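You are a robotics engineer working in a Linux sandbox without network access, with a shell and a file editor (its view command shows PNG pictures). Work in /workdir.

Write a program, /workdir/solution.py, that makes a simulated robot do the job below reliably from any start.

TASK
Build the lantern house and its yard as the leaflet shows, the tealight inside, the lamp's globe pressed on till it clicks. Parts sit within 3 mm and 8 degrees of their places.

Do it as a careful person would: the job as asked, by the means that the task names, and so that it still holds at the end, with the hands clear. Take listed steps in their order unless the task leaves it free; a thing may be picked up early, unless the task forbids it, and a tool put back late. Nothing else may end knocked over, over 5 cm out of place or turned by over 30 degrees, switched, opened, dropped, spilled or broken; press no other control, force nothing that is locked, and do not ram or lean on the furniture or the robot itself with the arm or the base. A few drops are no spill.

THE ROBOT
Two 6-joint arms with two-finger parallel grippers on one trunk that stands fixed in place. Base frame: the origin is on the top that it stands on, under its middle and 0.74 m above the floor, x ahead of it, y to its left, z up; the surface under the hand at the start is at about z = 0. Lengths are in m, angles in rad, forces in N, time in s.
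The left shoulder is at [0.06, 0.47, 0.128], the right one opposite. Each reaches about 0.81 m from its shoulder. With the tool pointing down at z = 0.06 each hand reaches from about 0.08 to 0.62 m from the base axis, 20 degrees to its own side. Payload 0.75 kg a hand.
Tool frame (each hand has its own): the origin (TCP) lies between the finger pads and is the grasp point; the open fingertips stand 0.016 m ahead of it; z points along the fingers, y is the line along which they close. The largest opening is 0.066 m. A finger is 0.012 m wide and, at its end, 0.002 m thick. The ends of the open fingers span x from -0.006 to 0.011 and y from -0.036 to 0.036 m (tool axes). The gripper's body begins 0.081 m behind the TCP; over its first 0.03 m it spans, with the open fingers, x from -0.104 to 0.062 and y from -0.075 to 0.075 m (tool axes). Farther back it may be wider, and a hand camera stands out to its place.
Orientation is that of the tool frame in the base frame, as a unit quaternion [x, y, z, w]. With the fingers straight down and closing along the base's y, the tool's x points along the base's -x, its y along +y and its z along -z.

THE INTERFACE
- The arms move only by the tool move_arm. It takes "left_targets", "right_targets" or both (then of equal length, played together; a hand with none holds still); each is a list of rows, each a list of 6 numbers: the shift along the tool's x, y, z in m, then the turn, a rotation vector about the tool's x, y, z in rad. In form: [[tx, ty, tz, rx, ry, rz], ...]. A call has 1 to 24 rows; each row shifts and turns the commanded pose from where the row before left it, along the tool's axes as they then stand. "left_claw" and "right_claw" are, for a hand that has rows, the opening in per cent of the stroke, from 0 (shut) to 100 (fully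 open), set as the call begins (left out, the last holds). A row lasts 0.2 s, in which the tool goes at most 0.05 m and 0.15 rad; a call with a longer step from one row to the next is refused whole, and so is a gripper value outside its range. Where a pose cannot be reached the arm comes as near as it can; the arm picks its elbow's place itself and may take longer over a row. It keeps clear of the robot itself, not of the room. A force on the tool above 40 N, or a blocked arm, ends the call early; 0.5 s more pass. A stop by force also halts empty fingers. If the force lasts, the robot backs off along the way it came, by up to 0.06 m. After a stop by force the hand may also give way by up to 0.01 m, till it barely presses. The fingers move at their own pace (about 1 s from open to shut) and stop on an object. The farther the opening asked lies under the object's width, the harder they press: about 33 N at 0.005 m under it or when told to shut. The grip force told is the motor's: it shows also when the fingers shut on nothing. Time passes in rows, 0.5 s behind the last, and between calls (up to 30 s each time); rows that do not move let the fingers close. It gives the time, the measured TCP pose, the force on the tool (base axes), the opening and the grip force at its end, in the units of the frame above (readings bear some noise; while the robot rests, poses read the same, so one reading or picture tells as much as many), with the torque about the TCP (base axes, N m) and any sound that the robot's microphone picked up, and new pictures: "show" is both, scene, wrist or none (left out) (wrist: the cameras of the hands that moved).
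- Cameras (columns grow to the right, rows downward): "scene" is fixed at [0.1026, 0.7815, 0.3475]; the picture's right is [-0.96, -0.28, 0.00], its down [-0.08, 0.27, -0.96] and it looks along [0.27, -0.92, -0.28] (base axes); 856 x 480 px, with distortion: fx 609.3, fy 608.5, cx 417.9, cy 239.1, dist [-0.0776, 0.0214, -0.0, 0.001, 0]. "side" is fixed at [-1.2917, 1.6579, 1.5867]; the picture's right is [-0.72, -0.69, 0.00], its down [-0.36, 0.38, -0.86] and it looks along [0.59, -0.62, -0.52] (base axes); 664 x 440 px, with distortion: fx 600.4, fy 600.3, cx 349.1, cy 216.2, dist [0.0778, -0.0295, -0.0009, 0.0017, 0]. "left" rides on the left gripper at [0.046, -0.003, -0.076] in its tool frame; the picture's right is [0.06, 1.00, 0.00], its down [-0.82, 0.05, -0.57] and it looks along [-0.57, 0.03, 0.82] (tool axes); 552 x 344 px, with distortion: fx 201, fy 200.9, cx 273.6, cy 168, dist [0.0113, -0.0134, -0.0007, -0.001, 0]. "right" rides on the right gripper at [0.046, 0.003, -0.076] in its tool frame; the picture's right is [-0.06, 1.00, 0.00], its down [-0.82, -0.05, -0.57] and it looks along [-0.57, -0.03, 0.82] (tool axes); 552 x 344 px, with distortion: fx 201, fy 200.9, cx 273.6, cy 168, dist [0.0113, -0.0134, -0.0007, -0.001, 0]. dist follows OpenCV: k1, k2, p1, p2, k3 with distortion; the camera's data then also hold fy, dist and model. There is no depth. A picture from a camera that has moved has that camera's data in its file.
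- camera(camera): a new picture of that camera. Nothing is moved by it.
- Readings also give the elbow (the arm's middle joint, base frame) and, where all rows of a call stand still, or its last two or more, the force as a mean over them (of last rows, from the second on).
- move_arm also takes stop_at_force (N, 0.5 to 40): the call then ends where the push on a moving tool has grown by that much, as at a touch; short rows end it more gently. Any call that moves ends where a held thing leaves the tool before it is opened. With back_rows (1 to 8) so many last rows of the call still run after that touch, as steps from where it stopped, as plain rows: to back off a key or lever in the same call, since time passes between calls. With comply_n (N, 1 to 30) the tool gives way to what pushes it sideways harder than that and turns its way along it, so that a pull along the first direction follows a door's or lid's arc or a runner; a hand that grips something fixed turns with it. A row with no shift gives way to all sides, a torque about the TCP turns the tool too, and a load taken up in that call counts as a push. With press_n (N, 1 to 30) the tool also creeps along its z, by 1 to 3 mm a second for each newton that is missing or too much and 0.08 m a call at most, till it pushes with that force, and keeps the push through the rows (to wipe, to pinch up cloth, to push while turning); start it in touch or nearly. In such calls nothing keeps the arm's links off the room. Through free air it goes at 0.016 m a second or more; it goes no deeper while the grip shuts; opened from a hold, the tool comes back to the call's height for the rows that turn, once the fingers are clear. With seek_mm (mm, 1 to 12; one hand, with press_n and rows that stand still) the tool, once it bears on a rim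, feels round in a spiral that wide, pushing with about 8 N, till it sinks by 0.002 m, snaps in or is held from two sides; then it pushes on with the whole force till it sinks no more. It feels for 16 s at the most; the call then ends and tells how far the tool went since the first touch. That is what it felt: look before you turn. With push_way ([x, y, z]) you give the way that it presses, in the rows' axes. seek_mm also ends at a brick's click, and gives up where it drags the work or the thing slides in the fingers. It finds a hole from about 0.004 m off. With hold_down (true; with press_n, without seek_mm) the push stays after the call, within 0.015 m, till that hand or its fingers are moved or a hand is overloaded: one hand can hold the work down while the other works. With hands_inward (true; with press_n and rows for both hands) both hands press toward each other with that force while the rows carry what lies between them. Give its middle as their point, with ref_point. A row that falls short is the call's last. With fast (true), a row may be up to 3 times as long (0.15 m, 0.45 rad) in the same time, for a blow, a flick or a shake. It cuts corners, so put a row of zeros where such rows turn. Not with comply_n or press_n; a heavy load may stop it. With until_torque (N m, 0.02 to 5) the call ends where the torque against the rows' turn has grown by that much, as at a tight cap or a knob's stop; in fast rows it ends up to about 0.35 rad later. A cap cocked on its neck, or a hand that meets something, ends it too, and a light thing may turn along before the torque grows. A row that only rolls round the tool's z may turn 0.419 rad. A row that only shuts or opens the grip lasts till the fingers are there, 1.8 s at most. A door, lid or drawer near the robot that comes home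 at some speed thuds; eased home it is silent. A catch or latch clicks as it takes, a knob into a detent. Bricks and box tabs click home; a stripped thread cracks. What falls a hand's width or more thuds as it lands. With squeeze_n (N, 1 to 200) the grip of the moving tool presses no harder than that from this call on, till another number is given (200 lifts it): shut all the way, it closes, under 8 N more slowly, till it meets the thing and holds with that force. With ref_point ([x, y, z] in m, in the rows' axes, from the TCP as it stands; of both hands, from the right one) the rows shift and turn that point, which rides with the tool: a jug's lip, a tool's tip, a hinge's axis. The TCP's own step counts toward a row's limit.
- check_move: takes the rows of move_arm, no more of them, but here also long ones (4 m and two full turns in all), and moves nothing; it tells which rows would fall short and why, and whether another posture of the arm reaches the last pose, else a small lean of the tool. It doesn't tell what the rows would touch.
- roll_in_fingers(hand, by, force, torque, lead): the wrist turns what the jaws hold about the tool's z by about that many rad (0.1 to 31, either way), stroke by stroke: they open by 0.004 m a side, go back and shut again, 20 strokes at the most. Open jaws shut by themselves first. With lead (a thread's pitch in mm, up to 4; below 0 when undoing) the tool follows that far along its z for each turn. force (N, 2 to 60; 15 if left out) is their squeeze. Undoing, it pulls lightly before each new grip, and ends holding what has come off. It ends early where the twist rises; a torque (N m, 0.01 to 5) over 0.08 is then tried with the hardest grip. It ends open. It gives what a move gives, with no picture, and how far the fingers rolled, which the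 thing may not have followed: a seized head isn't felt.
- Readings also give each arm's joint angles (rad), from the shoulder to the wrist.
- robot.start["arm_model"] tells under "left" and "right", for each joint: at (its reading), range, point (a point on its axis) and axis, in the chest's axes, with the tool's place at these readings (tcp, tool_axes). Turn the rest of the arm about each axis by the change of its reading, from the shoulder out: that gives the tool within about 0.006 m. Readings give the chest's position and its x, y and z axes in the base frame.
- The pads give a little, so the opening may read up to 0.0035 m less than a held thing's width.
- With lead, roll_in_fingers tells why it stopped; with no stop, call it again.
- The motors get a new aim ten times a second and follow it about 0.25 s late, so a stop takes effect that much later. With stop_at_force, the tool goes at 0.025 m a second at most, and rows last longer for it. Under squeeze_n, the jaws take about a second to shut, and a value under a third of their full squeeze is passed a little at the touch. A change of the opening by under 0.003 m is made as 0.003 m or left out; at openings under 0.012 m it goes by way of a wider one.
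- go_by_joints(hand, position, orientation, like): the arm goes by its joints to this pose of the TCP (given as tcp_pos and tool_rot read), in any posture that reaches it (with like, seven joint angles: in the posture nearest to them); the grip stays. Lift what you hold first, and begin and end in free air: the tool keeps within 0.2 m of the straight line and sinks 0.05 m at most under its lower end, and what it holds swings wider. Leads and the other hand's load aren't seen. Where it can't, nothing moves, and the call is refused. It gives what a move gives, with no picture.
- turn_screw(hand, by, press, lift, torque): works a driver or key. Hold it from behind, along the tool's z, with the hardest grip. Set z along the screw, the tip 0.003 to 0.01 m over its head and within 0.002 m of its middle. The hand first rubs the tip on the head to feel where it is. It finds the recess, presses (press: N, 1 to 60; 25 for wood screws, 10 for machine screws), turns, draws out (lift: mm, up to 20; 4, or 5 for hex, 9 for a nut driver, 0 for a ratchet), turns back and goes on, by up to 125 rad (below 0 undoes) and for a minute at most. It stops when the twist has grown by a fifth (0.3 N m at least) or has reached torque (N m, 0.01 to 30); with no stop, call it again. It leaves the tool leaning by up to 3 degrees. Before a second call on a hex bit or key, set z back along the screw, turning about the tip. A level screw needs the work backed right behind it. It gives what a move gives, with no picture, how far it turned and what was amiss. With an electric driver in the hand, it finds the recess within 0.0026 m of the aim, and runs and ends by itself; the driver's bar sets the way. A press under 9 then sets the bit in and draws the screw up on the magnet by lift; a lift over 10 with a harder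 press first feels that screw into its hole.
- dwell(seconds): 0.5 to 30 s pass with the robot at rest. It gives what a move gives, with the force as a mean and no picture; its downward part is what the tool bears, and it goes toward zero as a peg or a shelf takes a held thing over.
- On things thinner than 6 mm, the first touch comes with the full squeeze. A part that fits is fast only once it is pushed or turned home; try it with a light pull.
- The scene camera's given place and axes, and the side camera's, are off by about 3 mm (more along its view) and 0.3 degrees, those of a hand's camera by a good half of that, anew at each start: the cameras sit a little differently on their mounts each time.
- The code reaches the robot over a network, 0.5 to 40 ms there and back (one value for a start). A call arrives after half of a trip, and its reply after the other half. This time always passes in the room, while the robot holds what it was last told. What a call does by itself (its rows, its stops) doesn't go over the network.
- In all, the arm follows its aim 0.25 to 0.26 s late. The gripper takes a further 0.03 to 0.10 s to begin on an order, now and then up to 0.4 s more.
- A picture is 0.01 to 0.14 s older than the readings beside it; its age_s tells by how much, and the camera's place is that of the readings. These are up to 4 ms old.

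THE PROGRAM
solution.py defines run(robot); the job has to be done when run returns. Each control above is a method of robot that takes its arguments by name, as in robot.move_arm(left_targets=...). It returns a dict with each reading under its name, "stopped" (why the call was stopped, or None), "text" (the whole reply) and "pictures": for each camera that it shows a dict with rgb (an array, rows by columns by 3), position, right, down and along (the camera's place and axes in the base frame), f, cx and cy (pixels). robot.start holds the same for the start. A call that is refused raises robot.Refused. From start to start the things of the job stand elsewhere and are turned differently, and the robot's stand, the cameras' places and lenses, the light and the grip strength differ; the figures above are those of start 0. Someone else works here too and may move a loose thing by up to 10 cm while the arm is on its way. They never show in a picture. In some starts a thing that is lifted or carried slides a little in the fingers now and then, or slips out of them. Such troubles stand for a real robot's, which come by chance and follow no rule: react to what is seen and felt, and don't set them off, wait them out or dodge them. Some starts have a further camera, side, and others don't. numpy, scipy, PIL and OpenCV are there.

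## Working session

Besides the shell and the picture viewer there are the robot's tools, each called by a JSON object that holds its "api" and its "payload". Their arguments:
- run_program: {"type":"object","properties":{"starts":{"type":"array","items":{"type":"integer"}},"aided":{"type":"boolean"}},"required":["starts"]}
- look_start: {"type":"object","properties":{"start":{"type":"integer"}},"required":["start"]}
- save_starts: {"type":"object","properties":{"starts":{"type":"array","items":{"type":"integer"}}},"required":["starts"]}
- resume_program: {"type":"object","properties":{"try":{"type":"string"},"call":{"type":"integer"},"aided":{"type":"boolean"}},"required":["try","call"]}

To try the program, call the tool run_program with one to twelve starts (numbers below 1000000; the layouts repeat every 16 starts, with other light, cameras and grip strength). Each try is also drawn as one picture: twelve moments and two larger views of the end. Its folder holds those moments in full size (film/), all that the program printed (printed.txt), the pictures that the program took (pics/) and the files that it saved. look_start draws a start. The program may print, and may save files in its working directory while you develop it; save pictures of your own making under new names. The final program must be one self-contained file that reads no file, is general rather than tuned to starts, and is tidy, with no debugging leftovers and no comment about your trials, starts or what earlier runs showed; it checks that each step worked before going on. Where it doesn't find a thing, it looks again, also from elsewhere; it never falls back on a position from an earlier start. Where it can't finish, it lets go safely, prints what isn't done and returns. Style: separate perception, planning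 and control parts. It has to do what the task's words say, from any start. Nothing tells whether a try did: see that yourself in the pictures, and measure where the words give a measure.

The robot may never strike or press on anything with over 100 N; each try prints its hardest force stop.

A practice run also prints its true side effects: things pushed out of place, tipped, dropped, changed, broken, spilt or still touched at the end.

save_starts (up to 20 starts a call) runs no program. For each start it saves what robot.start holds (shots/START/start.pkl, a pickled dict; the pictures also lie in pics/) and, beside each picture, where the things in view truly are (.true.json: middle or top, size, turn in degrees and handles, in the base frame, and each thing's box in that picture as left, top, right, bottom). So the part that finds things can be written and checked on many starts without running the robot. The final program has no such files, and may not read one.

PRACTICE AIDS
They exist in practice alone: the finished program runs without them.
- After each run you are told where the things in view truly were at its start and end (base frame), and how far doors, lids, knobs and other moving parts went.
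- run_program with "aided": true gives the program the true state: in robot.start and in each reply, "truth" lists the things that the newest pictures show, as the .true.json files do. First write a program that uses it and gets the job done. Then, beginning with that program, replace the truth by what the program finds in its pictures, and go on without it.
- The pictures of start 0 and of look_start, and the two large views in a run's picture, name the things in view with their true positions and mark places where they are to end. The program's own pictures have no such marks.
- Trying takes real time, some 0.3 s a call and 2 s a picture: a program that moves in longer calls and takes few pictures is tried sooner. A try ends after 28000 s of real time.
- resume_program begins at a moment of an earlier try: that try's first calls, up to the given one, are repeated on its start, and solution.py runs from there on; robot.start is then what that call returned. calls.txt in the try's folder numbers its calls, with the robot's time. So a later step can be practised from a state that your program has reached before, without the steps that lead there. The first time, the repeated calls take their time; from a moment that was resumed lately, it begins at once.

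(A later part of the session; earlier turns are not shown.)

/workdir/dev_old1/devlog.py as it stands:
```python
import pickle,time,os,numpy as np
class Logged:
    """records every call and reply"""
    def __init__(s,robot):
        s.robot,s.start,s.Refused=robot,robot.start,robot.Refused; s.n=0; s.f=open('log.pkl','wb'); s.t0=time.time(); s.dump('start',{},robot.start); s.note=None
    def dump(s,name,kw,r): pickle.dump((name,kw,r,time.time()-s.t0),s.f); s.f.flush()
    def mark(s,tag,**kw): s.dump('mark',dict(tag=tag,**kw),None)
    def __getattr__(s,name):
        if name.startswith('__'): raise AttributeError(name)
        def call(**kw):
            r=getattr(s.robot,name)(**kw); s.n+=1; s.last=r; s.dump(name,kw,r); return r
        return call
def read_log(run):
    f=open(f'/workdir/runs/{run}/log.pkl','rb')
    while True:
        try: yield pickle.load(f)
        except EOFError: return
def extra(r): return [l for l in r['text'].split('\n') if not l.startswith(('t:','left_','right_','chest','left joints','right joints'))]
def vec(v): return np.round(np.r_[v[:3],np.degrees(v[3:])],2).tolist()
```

```bash
cd /workdir; ls; ls dev; wc -l dev/p*.py; cat dev/p1_geometry.py
```

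```text
dev
dev_old1
pics
runs
shots
solution.py
start0
v
P.json
W.pkl
__pycache__
ba.py
cam.py
chain.py
devlog.py
gmodel.py
jl.py
kin.py
old
p1_geometry.py
p2_models.py
p3_vision.py
p4_kinematics.py
p5_world.py
p6_finding.py
p7_planning.py
p8_grips.py
p9_control.py
plot.py
sheet.py
t1.py
t10.py
t2.py
t3.py
t4.py
t5.py
t6.py
t7.py
t8.py
t9.py
viz.py
vw.py
xlib.py
  262 dev/p1_geometry.py
  125 dev/p2_models.py
  240 dev/p3_vision.py
  156 dev/p4_kinematics.py
  255 dev/p5_world.py
  199 dev/p6_finding.py
  255 dev/p7_planning.py
  221 dev/p8_grips.py
  129 dev/p9_control.py
   17 dev/plot.py
 1859 total
import numpy as np
import cv2
from scipy.spatial import ConvexHull, cKDTree
from scipy.spatial.transform import Rotation
from devlog import note, keep, extra, vec, Logged  #dbg

# =====================================================================================
# Geometry: poses are 4 x 4 matrices, lengths are millimetres
# =====================================================================================

X, Y, Z = np.eye(3)


def unit(v):
    v = np.asarray(v, float)
    return v / np.maximum(np.linalg.norm(v, axis=-1, keepdims=True), 1e-12)


def pose(position=(0, 0, 0), rotation=None):
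    out = np.eye(4)
    out[:3, 3] = position
    if rotation is not None:
        out[:3, :3] = rotation
    return out


def shift(x=0.0, y=0.0, z=0.0):
    return pose((x, y, z))


def turn(axis, degrees):
    return pose(rotation=cv2.Rodrigues(unit(axis) * np.radians(degrees))[0])


def inverse(a):
    return pose(-a[:3, :3].T @ a[:3, 3], a[:3, :3].T)


def apply(a, points):
    return np.asarray(points, float) @ a[:3, :3].T + a[:3, 3]


def placed_points(poses, points):
    """The points as each of many poses carries them."""
    poses = poses.astype(np.float32)
    return points.astype(np.float32) @ np.swapaxes(poses[..., :3, :3], -1, -2) + poses[..., None, :3, 3]


def from_vector(v):
    """Pose from a shift and a rotation vector."""
    return pose(v[:3], cv2.Rodrigues(np.array(v[3:], float))[0])


def to_vector(a):
    return np.r_[a[:3, 3], Rotation.from_matrix(a[:3, :3]).as_rotvec()]


def angle_between(a, b):
    return float(np.degrees(np.arctan2(np.linalg.norm(np.cross(a, b)), np.dot(a, b))))


def skew(v):
    return np.array([[0, -v[2], v[1]], [v[2], 0, -v[0]], [-v[1], v[0], 0.0]])


def adjoint(a):
    """Carries a small (shift, turn) given in the frame a into the frame that a is given in."""
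    r = a[:3, :3]
    return np.block([[r, skew(a[:3, 3]) @ r], [np.zeros((3, 3)), r]])


# =====================================================================================
# Shapes: solids of flat faces, with points along their edges for finding them in pictures
# =====================================================================================

COLOURS = {
    "unknown": (130, 120, 110), "table": (167, 143, 102), "mat": (88, 100, 98), "edge": (46, 34, 25),
    "snow": (204, 206, 204), "post": (160, 160, 157), "groove": (68, 68, 66), "path": (137, 131, 121),
    "wood": (156, 139, 110), "shade": (90, 82, 65), "rim": (80, 73, 57), "hole": (45, 39, 30),
    "brass": (160, 130, 58), "red": (98, 33, 33), "frame": (145, 143, 138), "door": (28, 50, 30),
    "fir": (30, 56, 39), "fence": (112, 101, 81), "burnt": (47, 37, 32), "iron": (36, 37, 38),
    "globe": (196, 180, 120), "socket": (72, 56, 20), "brick": (100, 52, 39), "peg": (125, 100, 65),
    "flame": (168, 128, 60), "wax": (135, 133, 124), "hand": (31, 31, 30), "arm": (31, 31, 30),
}
MATERIAL = {name: i for i, name in enumerate(COLOURS)}
PALETTE = np.array(list(COLOURS.values()), float)


class Solid:
    """Convex four-sided faces, and edges given by their ends and the normals of the faces beside them."""

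    def __init__(self, quads, normals, materials, edges):
        self.quads = np.array(quads, float)
        self.normals = np.array(normals, float)
        self.materials = np.array([MATERIAL[m] for m in materials])
        self.edges = np.array(edges, float).reshape(-1, 4, 3)

    def moved(self, by):
        self.quads = apply(by, self.quads)
        self.normals = self.normals @ by[:3, :3].T
        self.edges = np.concatenate([apply(by, self.edges[:, :2]), self.edges[:, 2:] @ by[:3, :3].T], axis=1)
        return self


def trapezoids(loops):
    """Cuts the area inside closed outlines into trapezoids."""
    sides = [(a, b) if a[1] < b[1] else (b, a) for loop in loops for a, b in zip(loop, np.roll(loop, -1, 0))]
    levels = np.unique(np.round(np.concatenate(loops)[:, 1], 6))
    out = []
    for low, high in zip(levels, levels[1:]):
        cuts = sorted((np.interp([low, high], (a[1], b[1]), (a[0], b[0])) for a, b in sides
                       if a[1] < (low + high) / 2 < b[1]), key=sum)
        out += [[(p[0], low), (q[0], low), (q[1], high), (p[1], high)] for p, q in zip(cuts[::2], cuts[1::2])]
    return np.array(out)


def prism(outline, low, high, face, side=None, holes=()):
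    """An outline in the xy plane drawn out along z."""
    loops = [np.array(loop, float) for loop in (outline, *holes)]
    quads, normals, materials, edges = [], [], [], []
    for z, normal in ((low, -Z), (high, Z)):
        for piece in trapezoids(loops):
            quads.append(np.c_[piece, [z] * 4])
            normals.append(normal)
            materials.append(face)
    for k, loop in enumerate(loops):
        following = np.roll(loop, -1, 0)
        way = np.sign(np.sum(loop[:, 0] * following[:, 1] - loop[:, 1] * following[:, 0])) * (-1 if k else 1)
        outward = unit(np.cross(np.c_[following - loop, np.zeros(len(loop))], Z)) * way
        for a, b, n, before in zip(loop, following, outward, np.roll(outward, 1, 0)):
            corners = [(*a, low), (*b, low), (*b, high), (*a, high)]
            quads.append(corners)
            normals.append(n)
            materials.append(side or face)
            edges += [(corners[0], corners[1], n, -Z), (corners[3], corners[2], n, Z),
                      (corners[0], corners[3], n, before)]
    return Solid(quads, normals, materials, edges)


def patch(outline, z, material):
    """A flat mark that faces up."""
    loop = np.array(outline, float)
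    pieces = trapezoids([loop])
    edges = [((*a, z), (*b, z), Z, Z) for a, b in zip(loop, np.roll(loop, -1, 0))]
    quads = [np.c_[piece, [z + 0.02] * 4] for piece in pieces]
    return Solid(quads, [Z] * len(quads), [material] * len(quads), edges)


def lathe(profile, materials, facets=24):
    """A profile of (radius, z), listed upward along the outside, turned about z."""
    profile = np.array(profile, float)
    materials = [materials] * len(profile) if isinstance(materials, str) else materials
    around = np.arange(facets + 1) * 2 * np.pi / facets
    grow = 2 / (1 + np.cos(np.pi / facets))
    rings = np.array([np.c_[grow * r * np.cos(around), grow * r * np.sin(around), [z] * len(around)]
                      for r, z in profile])
    slope = unit(np.diff(profile, axis=0))
    middle = around[:-1] + np.pi / facets
    outward = np.array([np.c_[dz * np.cos(middle), dz * np.sin(middle), [-dr] * facets] for dr, dz in slope])
    quads, normals, names, edges = [], [], [], []
    for i in range(len(slope)):
        for j in range(facets):
            quads.append((rings[i, j], rings[i, j + 1], rings[i + 1, j + 1], rings[i + 1, j]))
            normals.append(outward[i, j])
            names.append(materials[i])
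            if abs(slope[i, 1]) > 0.05:
                edges.append((rings[i, j], rings[i + 1, j], outward[i, j], outward[i, j - 1]))
            if profile[i, 0] > 0:
                edges.append((rings[i, j], rings[i, j + 1], outward[i, j], outward[max(i - 1, 0), j]))
    return Solid(quads, normals, names, edges)


def loft(low, high, material):
    """A convex solid between two outlines in space with as many corners, four at the ends."""
    low, high = np.array(low, float), np.array(high, float)
    quads = np.array([low, high, *[(low[i - 1], low[i], high[i], high[i - 1]) for i in range(4)]])
    normals = unit(np.cross(quads[:, 2] - quads[:, 0], quads[:, 3] - quads[:, 1]))
    normals *= np.sign(np.einsum("ij,ij->i", normals, quads.mean(1) - quads.mean((0, 1))))[:, None]
    edges = []
    for i in range(4):
        side = normals[2 + i]
        edges += [(low[i - 1], low[i], side, normals[0]), (high[i - 1], high[i], side, normals[1]),
                  (low[i], high[i], side, normals[2 + (i + 1) % 4])]
    return Solid(quads, normals, [material] * 6, edges)


def rectangle(x, y, length, width):
    return [(x + a * length / 2, y + b * width / 2) for a, b in ((-1, -1), (1, -1), (1, 1), (-1, 1))]


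def arc(x, y, radius, start=0.0, end=360.0, steps=16):
    a = np.radians(np.linspace(start, end, steps + 1))[:steps + (abs(end - start) < 360)]
    return list(zip(x + radius * np.cos(a), y + radius * np.sin(a)))


def block(x, y, length, width, low, high, face, side=None):
    return prism(rectangle(x, y, length, width), low, high, face, side)


def mirrored(half):
    return [*half, *[(-x, z) for x, z in reversed(half) if x > 0]]


UPRIGHT = turn(X, 90)


def board(outline, thickness, face, side=None, holes=()):
    """An upright flat part: its outline lies in the xz plane."""
    return prism(outline, -thickness / 2, thickness / 2, face, side, holes).moved(UPRIGHT)


class Shape:
    """Solids that move as one."""

    def __init__(self, solids, spacing=1.5):
        self.solids = solids
        self.boxes = np.array([(s.quads.min((0, 1)) - 0.1, s.quads.max((0, 1)) + 0.1) for s in solids])
        self.edges = np.concatenate([s.edges for s in solids])
        lengths = np.linalg.norm(self.edges[:, 1] - self.edges[:, 0], axis=1)
        counts = np.where(lengths > 1e-6, np.maximum(1, np.round(lengths / spacing)), 0).astype(int)
        self.edge_of = np.repeat(np.arange(len(counts)), counts)
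        self.share = np.concatenate([(np.arange(n) + 0.5) / n for n in counts if n])
        start, end, self.normal_a, self.normal_b = self.edges[self.edge_of].transpose(1, 0, 2)
        self.points = start + self.share[:, None] * (end - start)
        self.tangents = unit(end - start)
        self.steps = (lengths / np.maximum(counts, 1))[self.edge_of]
        self.rank = np.arange(len(self.points)) * 0.618034 % 1

    def cast(self, origin, rays):
        """How far each ray runs till it meets the shape, and the material and normal there."""
        depth = np.full(len(rays), np.inf)
        material = np.zeros(len(rays), int)
        normal = np.zeros((len(rays), 3))
        with np.errstate(divide="ignore", invalid="ignore"):
            slowness = 1 / rays
            whole = np.array([self.boxes[:, 0].min(0), self.boxes[:, 1].max(0)])
            near = np.flatnonzero(self._crosses(whole - origin, slowness))
            for solid, box in zip(self.solids, self.boxes) if len(near) else ():
                chosen = near[self._crosses(box - origin, slowness[near])]
                if not len(chosen):
                    continue
                corners = solid.quads - origin
                height = np.einsum("ij,ij->i", corners[:, 0], solid.normals)
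                facing = np.flatnonzero(height < 0)
                if not len(facing):
                    continue
                walls = np.cross(corners[facing], corners[facing][:, (1, 2, 3, 0)]).transpose(1, 2, 0)
                sides = rays[chosen] @ walls
                inside = (sides.min(0) >= -1e-7) | (sides.max(0) <= 1e-7)
                reach = height[facing] / (rays[chosen] @ solid.normals[facing].T)
                reach = np.where(inside & (reach > 0), reach, np.inf)
                first = reach.argmin(1)
                reach = reach[np.arange(len(chosen)), first]
                nearer = reach < depth[chosen]
                hit, face = chosen[nearer], facing[first[nearer]]
                depth[hit], material[hit], normal[hit] = reach[nearer], solid.materials[face], solid.normals[face]
        return depth, material, normal

    @staticmethod
    def _crosses(box, slowness):
        a, b = box[0] * slowness, box[1] * slowness
        return np.maximum(a, b).min(1) > np.maximum(np.minimum(a, b).max(1), 0)
```

```bash
cd /workdir/dev; cat p2_models.py
```

```text
from p1_geometry import *
#--
# =====================================================================================
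# The kit. Its frame lies on the table under the base plate's middle, x away from the path.
# =====================================================================================

MAT_TOP, HOLDER_TOP, PLATE_TOP = 9.0, 21.0, 25.0
MAT_EXTENT = ((-223.0, 107.0), (-400.0, 400.0))
SLOT_DEPTH, WALL_HEIGHT, HOUSE_X = 11.0, 64.0, 32.0
FIR_SLOTS = ((45, 95), (45, -95), (-40, -95))
FENCE_SLOTS = ((-24, 116, 0), (-70, 34, 90), (-70, 92, 90))
LAMP_HOLE = (-58, -32)
ALONG_Y = turn(Z, 90)


def wall_solids(width, windows):
    solids = [board(rectangle(0, WALL_HEIGHT / 2, width, WALL_HEIGHT), 5, "red")]
    for face in (UPRIGHT, turn(Z, 180) @ UPRIGHT):
        solids += [patch(rectangle(x, 37.8, 20.3, 24.7), 2.5, "frame").moved(face) for x in windows]
        for radius, lift, colour in () if windows else ((13.1, 2.5, "frame"), (10.6, 2.53, "door")):
            solids.append(patch([(-radius, 1), (radius, 1), *arc(0, 32.7, radius, 0, 180, 8)], lift, colour).moved(face))
    return solids


def fence_solids():
    top = [(k * 10.5 + dx, z) for k in (2, 1, 0, -1, -2) for dx, z in ((3, 33), (3, 36.7), (0, 42), (-3, 36.7), (-3, 33))]
    gaps = [rectangle(k * 10.5, 23, 4.5, 10) for k in (-1.5, -0.5, 0.5, 1.5)]
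    foot = [(-24, 11), (-15, 11), (-15, 2.3), (-13.7, 0), (13.7, 0), (15, 2.3), (15, 11), (24, 11)]
    return [board(foot + top[1:-1], 4, "fence", "burnt", gaps)]


def tabbed_fir_solids():
    half = [(8, 11), (8, 17), (26, 17), (14, 41), (21, 41), (9, 63), (15, 63), (4.2, 85), (2.3, 82.6), (2.3, 47)]
    return [board(mirrored(half), 4, "fir"), board(mirrored([(6.7, 0), (8, 2.3), (8, 11)]), 4, "fence")]


def pointed_fir_solids():
    half = [(2.3, 36), (2.3, 2.4), (3.8, 0), (8, 0), (8, 6), (26, 6), (14, 30), (21, 30), (9, 52), (15, 52), (1.5, 80)]
    return [board(mirrored(half), 4, "fir")]


def lamp_solids():
    return [lathe([(0, 0), (1.7, 0), (3, 2), (3, 11), (7.5, 11), (7.5, 19.5), (4.1, 28), (4.1, 72.5), (7.5, 72.5),
                   (7.5, 74.7), (2.7, 74.7), (2.7, 81), (1.2, 83), (0, 83)], "iron", 16)]


def globe_solids():
    slope = np.radians(np.linspace(-54, 90, 11))
    profile = [(0, -1), (2.9, -1), (2.9, -8.1), *zip(10 * np.cos(slope), 10 * np.sin(slope))]
    return [lathe(profile, ["socket"] * 2 + ["globe"] * 12)]


def tealight_solids():
    profile = [(0, 0), (18.5, 0), (18.5, 17.3), (2.2, 17.3), (4.2, 22), (3.2, 28.5), (0.3, 35)]
    return [lathe(profile, ["snow", "wax", "snow"] + ["flame"] * 3, 32)]


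def chimney_solids():
    profile = [(0, 6), (3.3, 6), (3.3, 0), (8, 0), (8, 21.6), (9.3, 21.6), (9.3, 26.5), (3.2, 26.5), (3.2, 21), (0, 21)]
    return [lathe(profile, ["hole", "hole", "brick", "brick", "snow", "snow", "snow", "hole", "hole"])]


def roof_solids():
    section = mirrored([(0, 38), (44.5, 4.5), (47.1, 7.8), (6.5, 39.4), (6.5, 53.2)])
    return [board(section, 108, "snow").moved(ALONG_Y),
            board([(-41, 7), (41, 7), (0, 38)], 98.6, "red").moved(ALONG_Y),
            block(0, 0, 73, 46.5, 0, 7, "fence"), block(0, 0, 63.5, 57, 0, 7, "fence"),
            lathe([(2.9, 53.2), (2.9, 64), (1, 66), (0, 66)], "peg", 12).moved(shift(34))]


def plate_solids():
    corners = [(74.5, 119.5), (-74.5, 119.5), (-74.5, -119.5), (74.5, -119.5)]
    outline = [p for k, (x, y) in enumerate(corners) for p in arc(x, y, 10.5, 90 * k, 90 * k + 90, 4)]
    solids = [prism(outline, MAT_TOP - PLATE_TOP, 0, "snow", "rim"), patch(arc(*LAMP_HOLE, 3.25), 0, "hole"),
              patch(rectangle(-45, 0, 74.2, 24.2), 0, "path"),
              lathe([(22.1, 0), (22.1, 4.8), (19, 4.8), (19, 0)], "brass").moved(shift(HOUSE_X))]
    solids += [patch(rectangle(x, y, 4.6, 16.6), 0, "hole") for x, y in FIR_SLOTS]
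    solids += [patch(rectangle(0, 0, 30.6, 4.6), 0, "hole").moved(shift(x, y) @ turn(Z, a)) for x, y, a in FENCE_SLOTS]
    for a, b in ((1, 1), (1, -1), (-1, 1), (-1, -1)):
        post = shift(HOUSE_X + 32 * a, 40 * b)
        solids.append(block(0, 0, 15, 15, 0, WALL_HEIGHT, "snow", "post").moved(post))
        solids += [patch(rectangle(0, 31, 5.7, 62), 7.5, "groove").moved(post @ turn(Z, facing) @ UPRIGHT)
                   for facing in (90 - 90 * b, -90 * a)]
    return [solid.moved(shift(z=PLATE_TOP)) for solid in solids]


def holder_solids():
    sizes = [(-158 + 68 * i, 320, 18, length) for i, length in enumerate((92, 92, 75, 75))] + [(-168, -260, 24, 24)]
    for i in range(3):
        sizes += [(-158 + 68 * i, 210, 18, 50), (-88 + 68 * i, -215, 18, 40), (-88 + 68 * i, -320, 18, 66)]
    cleats = [(a * 90.5, 0, 9.1, 49) for a in (-1, 1)] + [(0, a * 135.5, 49, 9.1) for a in (-1, 1)]
    return ([block(*size, MAT_TOP, HOLDER_TOP, "wood", "shade") for size in sizes]
            + [block(*size, MAT_TOP, 15.5, "wood", "shade") for size in cleats])


FIXTURES = {
    "table": Shape([patch(rectangle(-170, 0, 700, 1200), 0, "table")], 1e3),
    "mat": Shape([block(-58, 0, 329.5, 799.3, 0, MAT_TOP, "mat", "edge")], 3),
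    "holders": Shape(holder_solids()),
    "plate": Shape(plate_solids()),
}

# =====================================================================================
# The gripper, in its tool frame
# =====================================================================================


def finger_section(z, side=1):
    """The corners of a shut finger's cross-section at this z."""
    share = (FINGERTIP - z) / 62.4
    low, high, inner, outer = -1.5 - 22.3 * share, 8.6 + 12.9 * share, 6.17 * share, 1.84 + 25.2 * share
    return [(low, side * inner, z), (high, side * inner, z), (high, side * outer, z), (low, side * outer, z)]


FINGERTIP, FULL_OPENING = 16.0, 66.0
FINGERS = {side: Shape([loft(finger_section(-43, side), finger_section(FINGERTIP, side), "hand")], 1.0)
           for side in (1, -1)}
KNUCKLES = {side: Shape([block(0, side * 16.5, 52, 23, -61, -43, "arm"),
                         block(0, side * 16.5, 40, 24, -73, -61, "arm")], 1e3) for side in (1, -1)}
HAND_BLOCKS = ((0, 0, 56, 148, -97, -73), (-81, 0, 56, 48, -136, -83), (-38, 0, 30, 30, -132, -97),
               (46, 0, 32, 30, -106, -77), (0, 0, 50, 62, -225, -97))
HAND_BODY = Shape([block(*size, "arm") for size in HAND_BLOCKS], 1e3)
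LINK = Shape([block(0, 0, 75, 90, -35, 335, "arm")], 1e3)
ARM_BASE = Shape([lathe([(0, -128), (105, -128), (105, -110), (78, -60), (65, 30), (0, 30)], "arm", 8)], 1e3)
TRUNK = Shape([lathe([(0, 0), (48, 0), (48, 70), (25, 110), (25, 400), (0, 400)], "arm", 8)], 1e3)
```

```bash
cd /workdir/dev; cat p3_vision.py
```

```text
from p2_models import *
#--
# =====================================================================================
# Perception: matching the shapes' edges to a picture
# =====================================================================================

GAMMA = 2.2
EDGE_NOISE = 0.7


class Picture:
    """A camera's picture and lens. The camera's frame is x right, y down, z along its view."""

    def __init__(self, data):
        self.rgb = np.asarray(data["rgb"], np.float32)
        self.light = 255 * (self.rgb / 255) ** GAMMA
        self.height, self.width = self.rgb.shape[:2]
        self.f = float(data["f"])
        self.lens = np.array([[self.f, 0, data["cx"]], [0, data.get("fy", self.f), data["cy"]], [0, 0, 1]])
        self.distortion = np.array(data.get("dist", np.zeros(5)), float)
        axes = np.array([data["right"], data["down"], data["along"]], float).T
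        self.told = pose(np.array(data["position"]) * 1000, Rotation.from_matrix(axes).as_matrix())
        corners = self.flat([(0, 0), (self.width, 0), (0, self.height), (self.width, self.height)])
        self.extent = np.abs(corners).max(0) * 1.05

    def pixels(self, flat):
        """Pixel places of points given on the plane z = 1."""
        k1, k2, p1, p2, k3 = self.distortion
        x, y = flat[..., 0], flat[..., 1]
        r = x * x + y * y
        scale = 1 + r * (k1 + r * (k2 + r * k3))
        u = x * scale + 2 * p1 * x * y + p2 * (r + 2 * x * x)
        v = y * scale + p1 * (r + 2 * y * y) + 2 * p2 * x * y
        return np.stack([u * self.lens[0, 0] + self.lens[0, 2], v * self.lens[1, 1] + self.lens[1, 2]], -1)

    def flat(self, pixels):
        points = np.array(pixels, float).reshape(-1, 1, 2)
        stop = (cv2.TERM_CRITERIA_COUNT, 15, 0)
        return cv2.undistortPointsIter(points, self.lens, self.distortion, None, None, stop).reshape(-1, 2)

    def holds(self, points, margin=4):
        """Which points, given in the camera's frame, lie within the picture."""
        flat = points[:, :2] / np.maximum(points[:, 2:], 1e-6)
        ahead = (points[:, 2] > 20) & (np.abs(flat) < self.extent).all(1)
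        u, v = self.pixels(np.where(ahead[:, None], flat, 0)).T
        return ahead & (u > margin) & (u < self.width - 1 - margin) & (v > margin) & (v < self.height - 1 - margin)

    def sample(self, image, flat):
        at = self.pixels(flat).astype(np.float32).reshape(len(flat), -1, 2)
        values = cv2.remap(image, at, None, cv2.INTER_LINEAR, borderMode=cv2.BORDER_REPLICATE)
        return values.reshape(*flat.shape[:-1], -1)


def cast(scene, flat):
    """What the rays through these points meet. A scene maps names to a shape and its pose in the camera's frame."""
    rays = np.c_[flat, np.ones(len(flat))]
    depth = np.full(len(rays), np.inf)
    material = np.zeros(len(rays), int)
    owner = np.full(len(rays), -1)
    normal = np.zeros((len(rays), 3))
    for i, (shape, place) in enumerate(scene.values()):
        d, m, n = shape.cast(inverse(place)[:3, 3], rays @ place[:3, :3])
        nearer = d < depth
        depth[nearer], material[nearer], owner[nearer] = d[nearer], m[nearer], i
        normal[nearer] = n[nearer] @ place[:3, :3].T
    return depth, material, owner, normal


def edge_points(picture, scene, names, gap=3.5, blind=()):
    """Points on the named shapes' visible edges, about `gap` pixels apart, where the material changes."""
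    order = list(scene)
    parts = []
    for name in names:
        shape, place = scene[name]
        sight = inverse(place)[:3, 3] - shape.points
        a = np.einsum("ij,ij->i", sight, shape.normal_a) > 0
        b = np.einsum("ij,ij->i", sight, shape.normal_b) > 0
        bend = np.einsum("ij,ij->i", shape.normal_a, shape.normal_b)
        index = np.flatnonzero((a != b) | (a & b & ((bend < 0.85) | (bend > 0.9999))))
        points = apply(place, shape.points[index])
        inside = picture.holds(points)
        index, points = index[inside], points[inside]
        flat = points[:, :2] / points[:, 2:]
        tangent = shape.tangents[index] @ place[:3, :3].T
        run = (tangent[:, :2] - flat * tangent[:, 2:]) / points[:, 2:]
        length = np.linalg.norm(run, axis=1) * shape.steps[index] * picture.f
        keep = shape.rank[index] < length / gap
        across = unit(run[keep])[:, ::-1] * (1, -1)
        parts.append((np.full(keep.sum(), order.index(name)), index[keep], shape.points[index[keep]],
                      points[keep, 2], flat[keep], across))
    owner, index, local, depth, flat, across = (np.concatenate(column) for column in zip(*parts))
    seen = cast(scene, flat)[0] > depth - 1.0
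    owner, index, local, flat, across = (a[seen] for a in (owner, index, local, flat, across))
    offsets = np.array([-3.0, -0.8, 0.8, 3.0])[:, None, None] / picture.f
    _, material, beside, _ = cast(scene, (flat + offsets * across).reshape(-1, 2))
    material, beside = material.reshape(4, -1), beside.reshape(4, -1)
    contrast = PALETTE[material[2]] - PALETTE[material[1]]
    keep = np.linalg.norm(contrast, axis=1) > 45
    keep &= ~np.isin(material, [MATERIAL[name] for name in blind]).any(0)
    keep &= (beside[1] == owner) | (beside[2] == owner)
    lone = (material[0] == material[1]) & (material[2] == material[3])
    vague = (material[1:3] == MATERIAL["unknown"]).any(0)
    found = dict(owner=owner, index=index, local=local, contrast=contrast, lone=lone, vague=vague,
                 across=across, sides=material[1:3].T)
    return {key: value[keep] for key, value in found.items()}


def find_edges(picture, flat, edges, reach, step=0.5):
    """For each edge point, how many pixels off the nearest fitting edge lies, and how clear it is."""
    offsets = np.arange(-reach - 3.5, reach + 3.5 + step / 2, step)
    across = edges["across"][:, None] / picture.f
    line = flat[:, None] + offsets[None, :, None] * across
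    along = across[..., ::-1] * (1, -1)
    light = sum(picture.sample(picture.light, line + k * along) for k in (-1, 0, 1)) / 3
    colours = 255 * (light / 255) ** (1 / GAMMA)
    change, offsets = colours[:, 4:] - colours[:, :-4], offsets[2:-2]
    size = np.linalg.norm(edges["contrast"], axis=1)[:, None]
    strength = np.einsum("ijk,ik->ij", change, edges["contrast"]) / size
    whole = np.linalg.norm(change, axis=2)
    strength = np.where(edges["vague"][:, None], whole, np.where(strength > 0.6 * whole, strength, 0.3 * strength))
    strength /= size
    before, middle, after = strength[:, 3:-5], strength[:, 4:-4], strength[:, 5:-3]
    peaks = (middle >= before) & (middle > after) & (middle > 0.12)
    merit = np.where(peaks, np.minimum(middle, 0.6) * np.exp(-0.7 * (offsets[4:-4] / reach) ** 2), 0)
    rows, best = np.arange(len(flat)), merit.argmax(1) + 4
    # The lens blurs light, not grey levels: the edge lies where the light changes fastest.
    rise = light[:, 4:] - light[:, :-4]
    rise = np.einsum("ijk,ik->ij", rise, rise[rows, best])
    near = best[:, None] + np.arange(-2, 3)
    top = near[rows, rise[rows[:, None], near].argmax(1)]
    a, b, c = (rise[rows, top + k] for k in (-1, 0, 1))
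    off = offsets[top] + step * np.clip(0.5 * (a - c) / np.minimum(a - 2 * b + c, -1e-6), -0.5, 0.5)
    return off, np.where(merit.max(1) > 0, np.clip(strength[rows, best] / 0.35, 0, 1), 0)


class Fit:
    """Moves the named shapes as one till their edges lie on those of one or more pictures.

    A view is a picture, a scene and the pose, in that camera's frame, of the frame in which
    the motion is reckoned. `spread` is the covariance of that motion before looking.
    """

    def __init__(self, views, names, spread, blind=("hand", "arm"), gap=3.5):
        self.views, self.names, self.blind, self.gap = views, names, blind, gap
        self.prior = np.linalg.inv(spread)
        self.spread = spread
        self.motion = np.eye(4)
        self.match, self.count, self.expected = 0.0, 0, 0

    def scene(self, view, motion=None):
        _, scene, frame = view
        change = frame @ (self.motion if motion is None else motion) @ inverse(frame)
        return {name: (shape, change @ place if name in self.names else place)
                for name, (shape, place) in scene.items()}

    def _edges(self, gap):
        """Per view: the picture, the frame, the edge points and where they lie in that frame, unmoved."""
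        out = []
        for view in self.views:
            picture, scene, frame = view
            edges = edge_points(picture, self.scene(view), [n for n in self.names if n in scene], gap, self.blind)
            places = np.array([inverse(frame) @ place for _, place in scene.values()])[edges["owner"]]
            if len(places):
                points = np.einsum("nij,nj->ni", places[:, :3, :3], edges["local"]) + places[:, :3, 3]
                out.append((picture, frame, edges, points))
        return out

    def _scores(self, seen, motions, blur):
        """How well each of many motions fits, at a given sharpness."""
        turns = Rotation.from_rotvec(motions[:, 3:]).as_matrix()
        total, count = np.zeros(len(motions)), 1e-6
        for picture, frame, edges, points in seen:
            rotations = (frame[:3, :3] @ turns).astype(np.float32)
            moved = points.astype(np.float32) @ rotations.transpose(0, 2, 1)
            moved += apply(frame, motions[:, :3])[:, None].astype(np.float32)
            flat = np.clip(moved[..., :2] / np.maximum(moved[..., 2:], 1), -picture.extent, picture.extent)
            at = picture.pixels(flat).astype(np.float32)
            soft = cv2.GaussianBlur(picture.rgb, (0, 0), blur)
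            across = (edges["across"] * (1 + blur)).astype(np.float32)
            ahead, behind = (cv2.remap(soft, at + k * across, None, cv2.INTER_NEAREST,
                                       borderMode=cv2.BORDER_REPLICATE) for k in (1, -1))
            change = ahead - behind
            size = np.linalg.norm(edges["contrast"], axis=1)
            strength = np.einsum("hnk,nk->hn", change, (edges["contrast"] / size[:, None]).astype(np.float32))
            whole = np.sqrt(np.einsum("hnk,hnk->hn", change, change))
            strength = np.where(edges["vague"], 0.5 * whole, 2 * strength - whole)
            total += np.clip(strength / size, -0.1, 0.5).sum(1)
            count += len(points)
        return total / count

    def search(self, tries=1200, blurs=(4.0, 2.5, 1.5, 1.0)):
        """Coarse to fine, tries many motions out of the prior and keeps the best."""
        seen = self._edges(2 * self.gap)
        if not seen:
            return self
        rng = np.random.default_rng(0)
        root = np.linalg.cholesky(self.spread)
        sway = sum(self._slopes(p, f, e, x)[1].T @ self._slopes(p, f, e, x)[1] for p, f, e, x in seen)
        sway /= sum(len(x) for *_, x in seen)
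        motions = np.r_[[to_vector(self.motion)], rng.normal(size=(tries, 6)) @ root.T]
        for blur in blurs:
            jitter = np.linalg.cholesky(np.linalg.inv(2 * self.prior + 4 * sway / blur ** 2))
            for _ in range(2):
                cost = 0.002 * np.einsum("hi,ij,hj->h", motions, self.prior, motions)
                best = motions[np.argsort(cost - self._scores(seen, motions, blur))[:12]]
                motions = np.r_[best, np.repeat(best, 25, 0) + rng.normal(size=(300, 6)) @ jitter.T]
        self.motion = from_vector(motions[0])
        return self

    def _slopes(self, picture, frame, edges, points):
        """Where the points show, and how many pixels they go across their edges for a small motion."""
        place = frame @ self.motion
        seen = apply(place, points)
        flat = seen[:, :2] / seen[:, 2:]
        across = edges["across"]
        pull = np.c_[across, -np.einsum("ij,ij->i", across, flat)] * picture.f / seen[:, 2:] @ place[:3, :3]
        return flat, np.c_[pull, np.cross(points, pull)]

    def refine(self, reaches=(5.0, 3.0, 2.0)):
        """Robust least squares on the nearest edges."""
        for reach in reaches:
            slopes, offs, weights = [np.zeros((0, 6))], [[]], [[]]
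            for picture, frame, edges, points in self._edges(self.gap):
                flat, slope = self._slopes(picture, frame, edges, points)
                off, clear = find_edges(picture, flat, edges, reach)
                slopes.append(slope)
                offs.append(off)
                weights.append(clear * np.where(edges["lone"], 1, 0.5) * np.where(edges["vague"], 0.4, 1))
            slope, off, weight = map(np.concatenate, (slopes, offs, weights))
            so_far, step = to_vector(self.motion), np.zeros(6)
            for width in np.geomspace(reach, 0.25 * reach, 6):
                trust = weight / (1 + ((off - slope @ step) / width) ** 2) ** 2
                information = slope.T @ (slope * trust[:, None]) / EDGE_NOISE ** 2
                pull = slope.T @ (trust * off) / EDGE_NOISE ** 2
                step = np.linalg.solve(information + self.prior, pull - self.prior @ so_far)
            self.motion = self.motion @ from_vector(step)
        self.spread = np.linalg.inv(information + self.prior)
        self.count = int(np.sum((weight > 0) & (np.abs(off - slope @ step) < 0.9)))
        self.expected, self.match = len(off), self.count / max(len(off), 1)
        return self
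```

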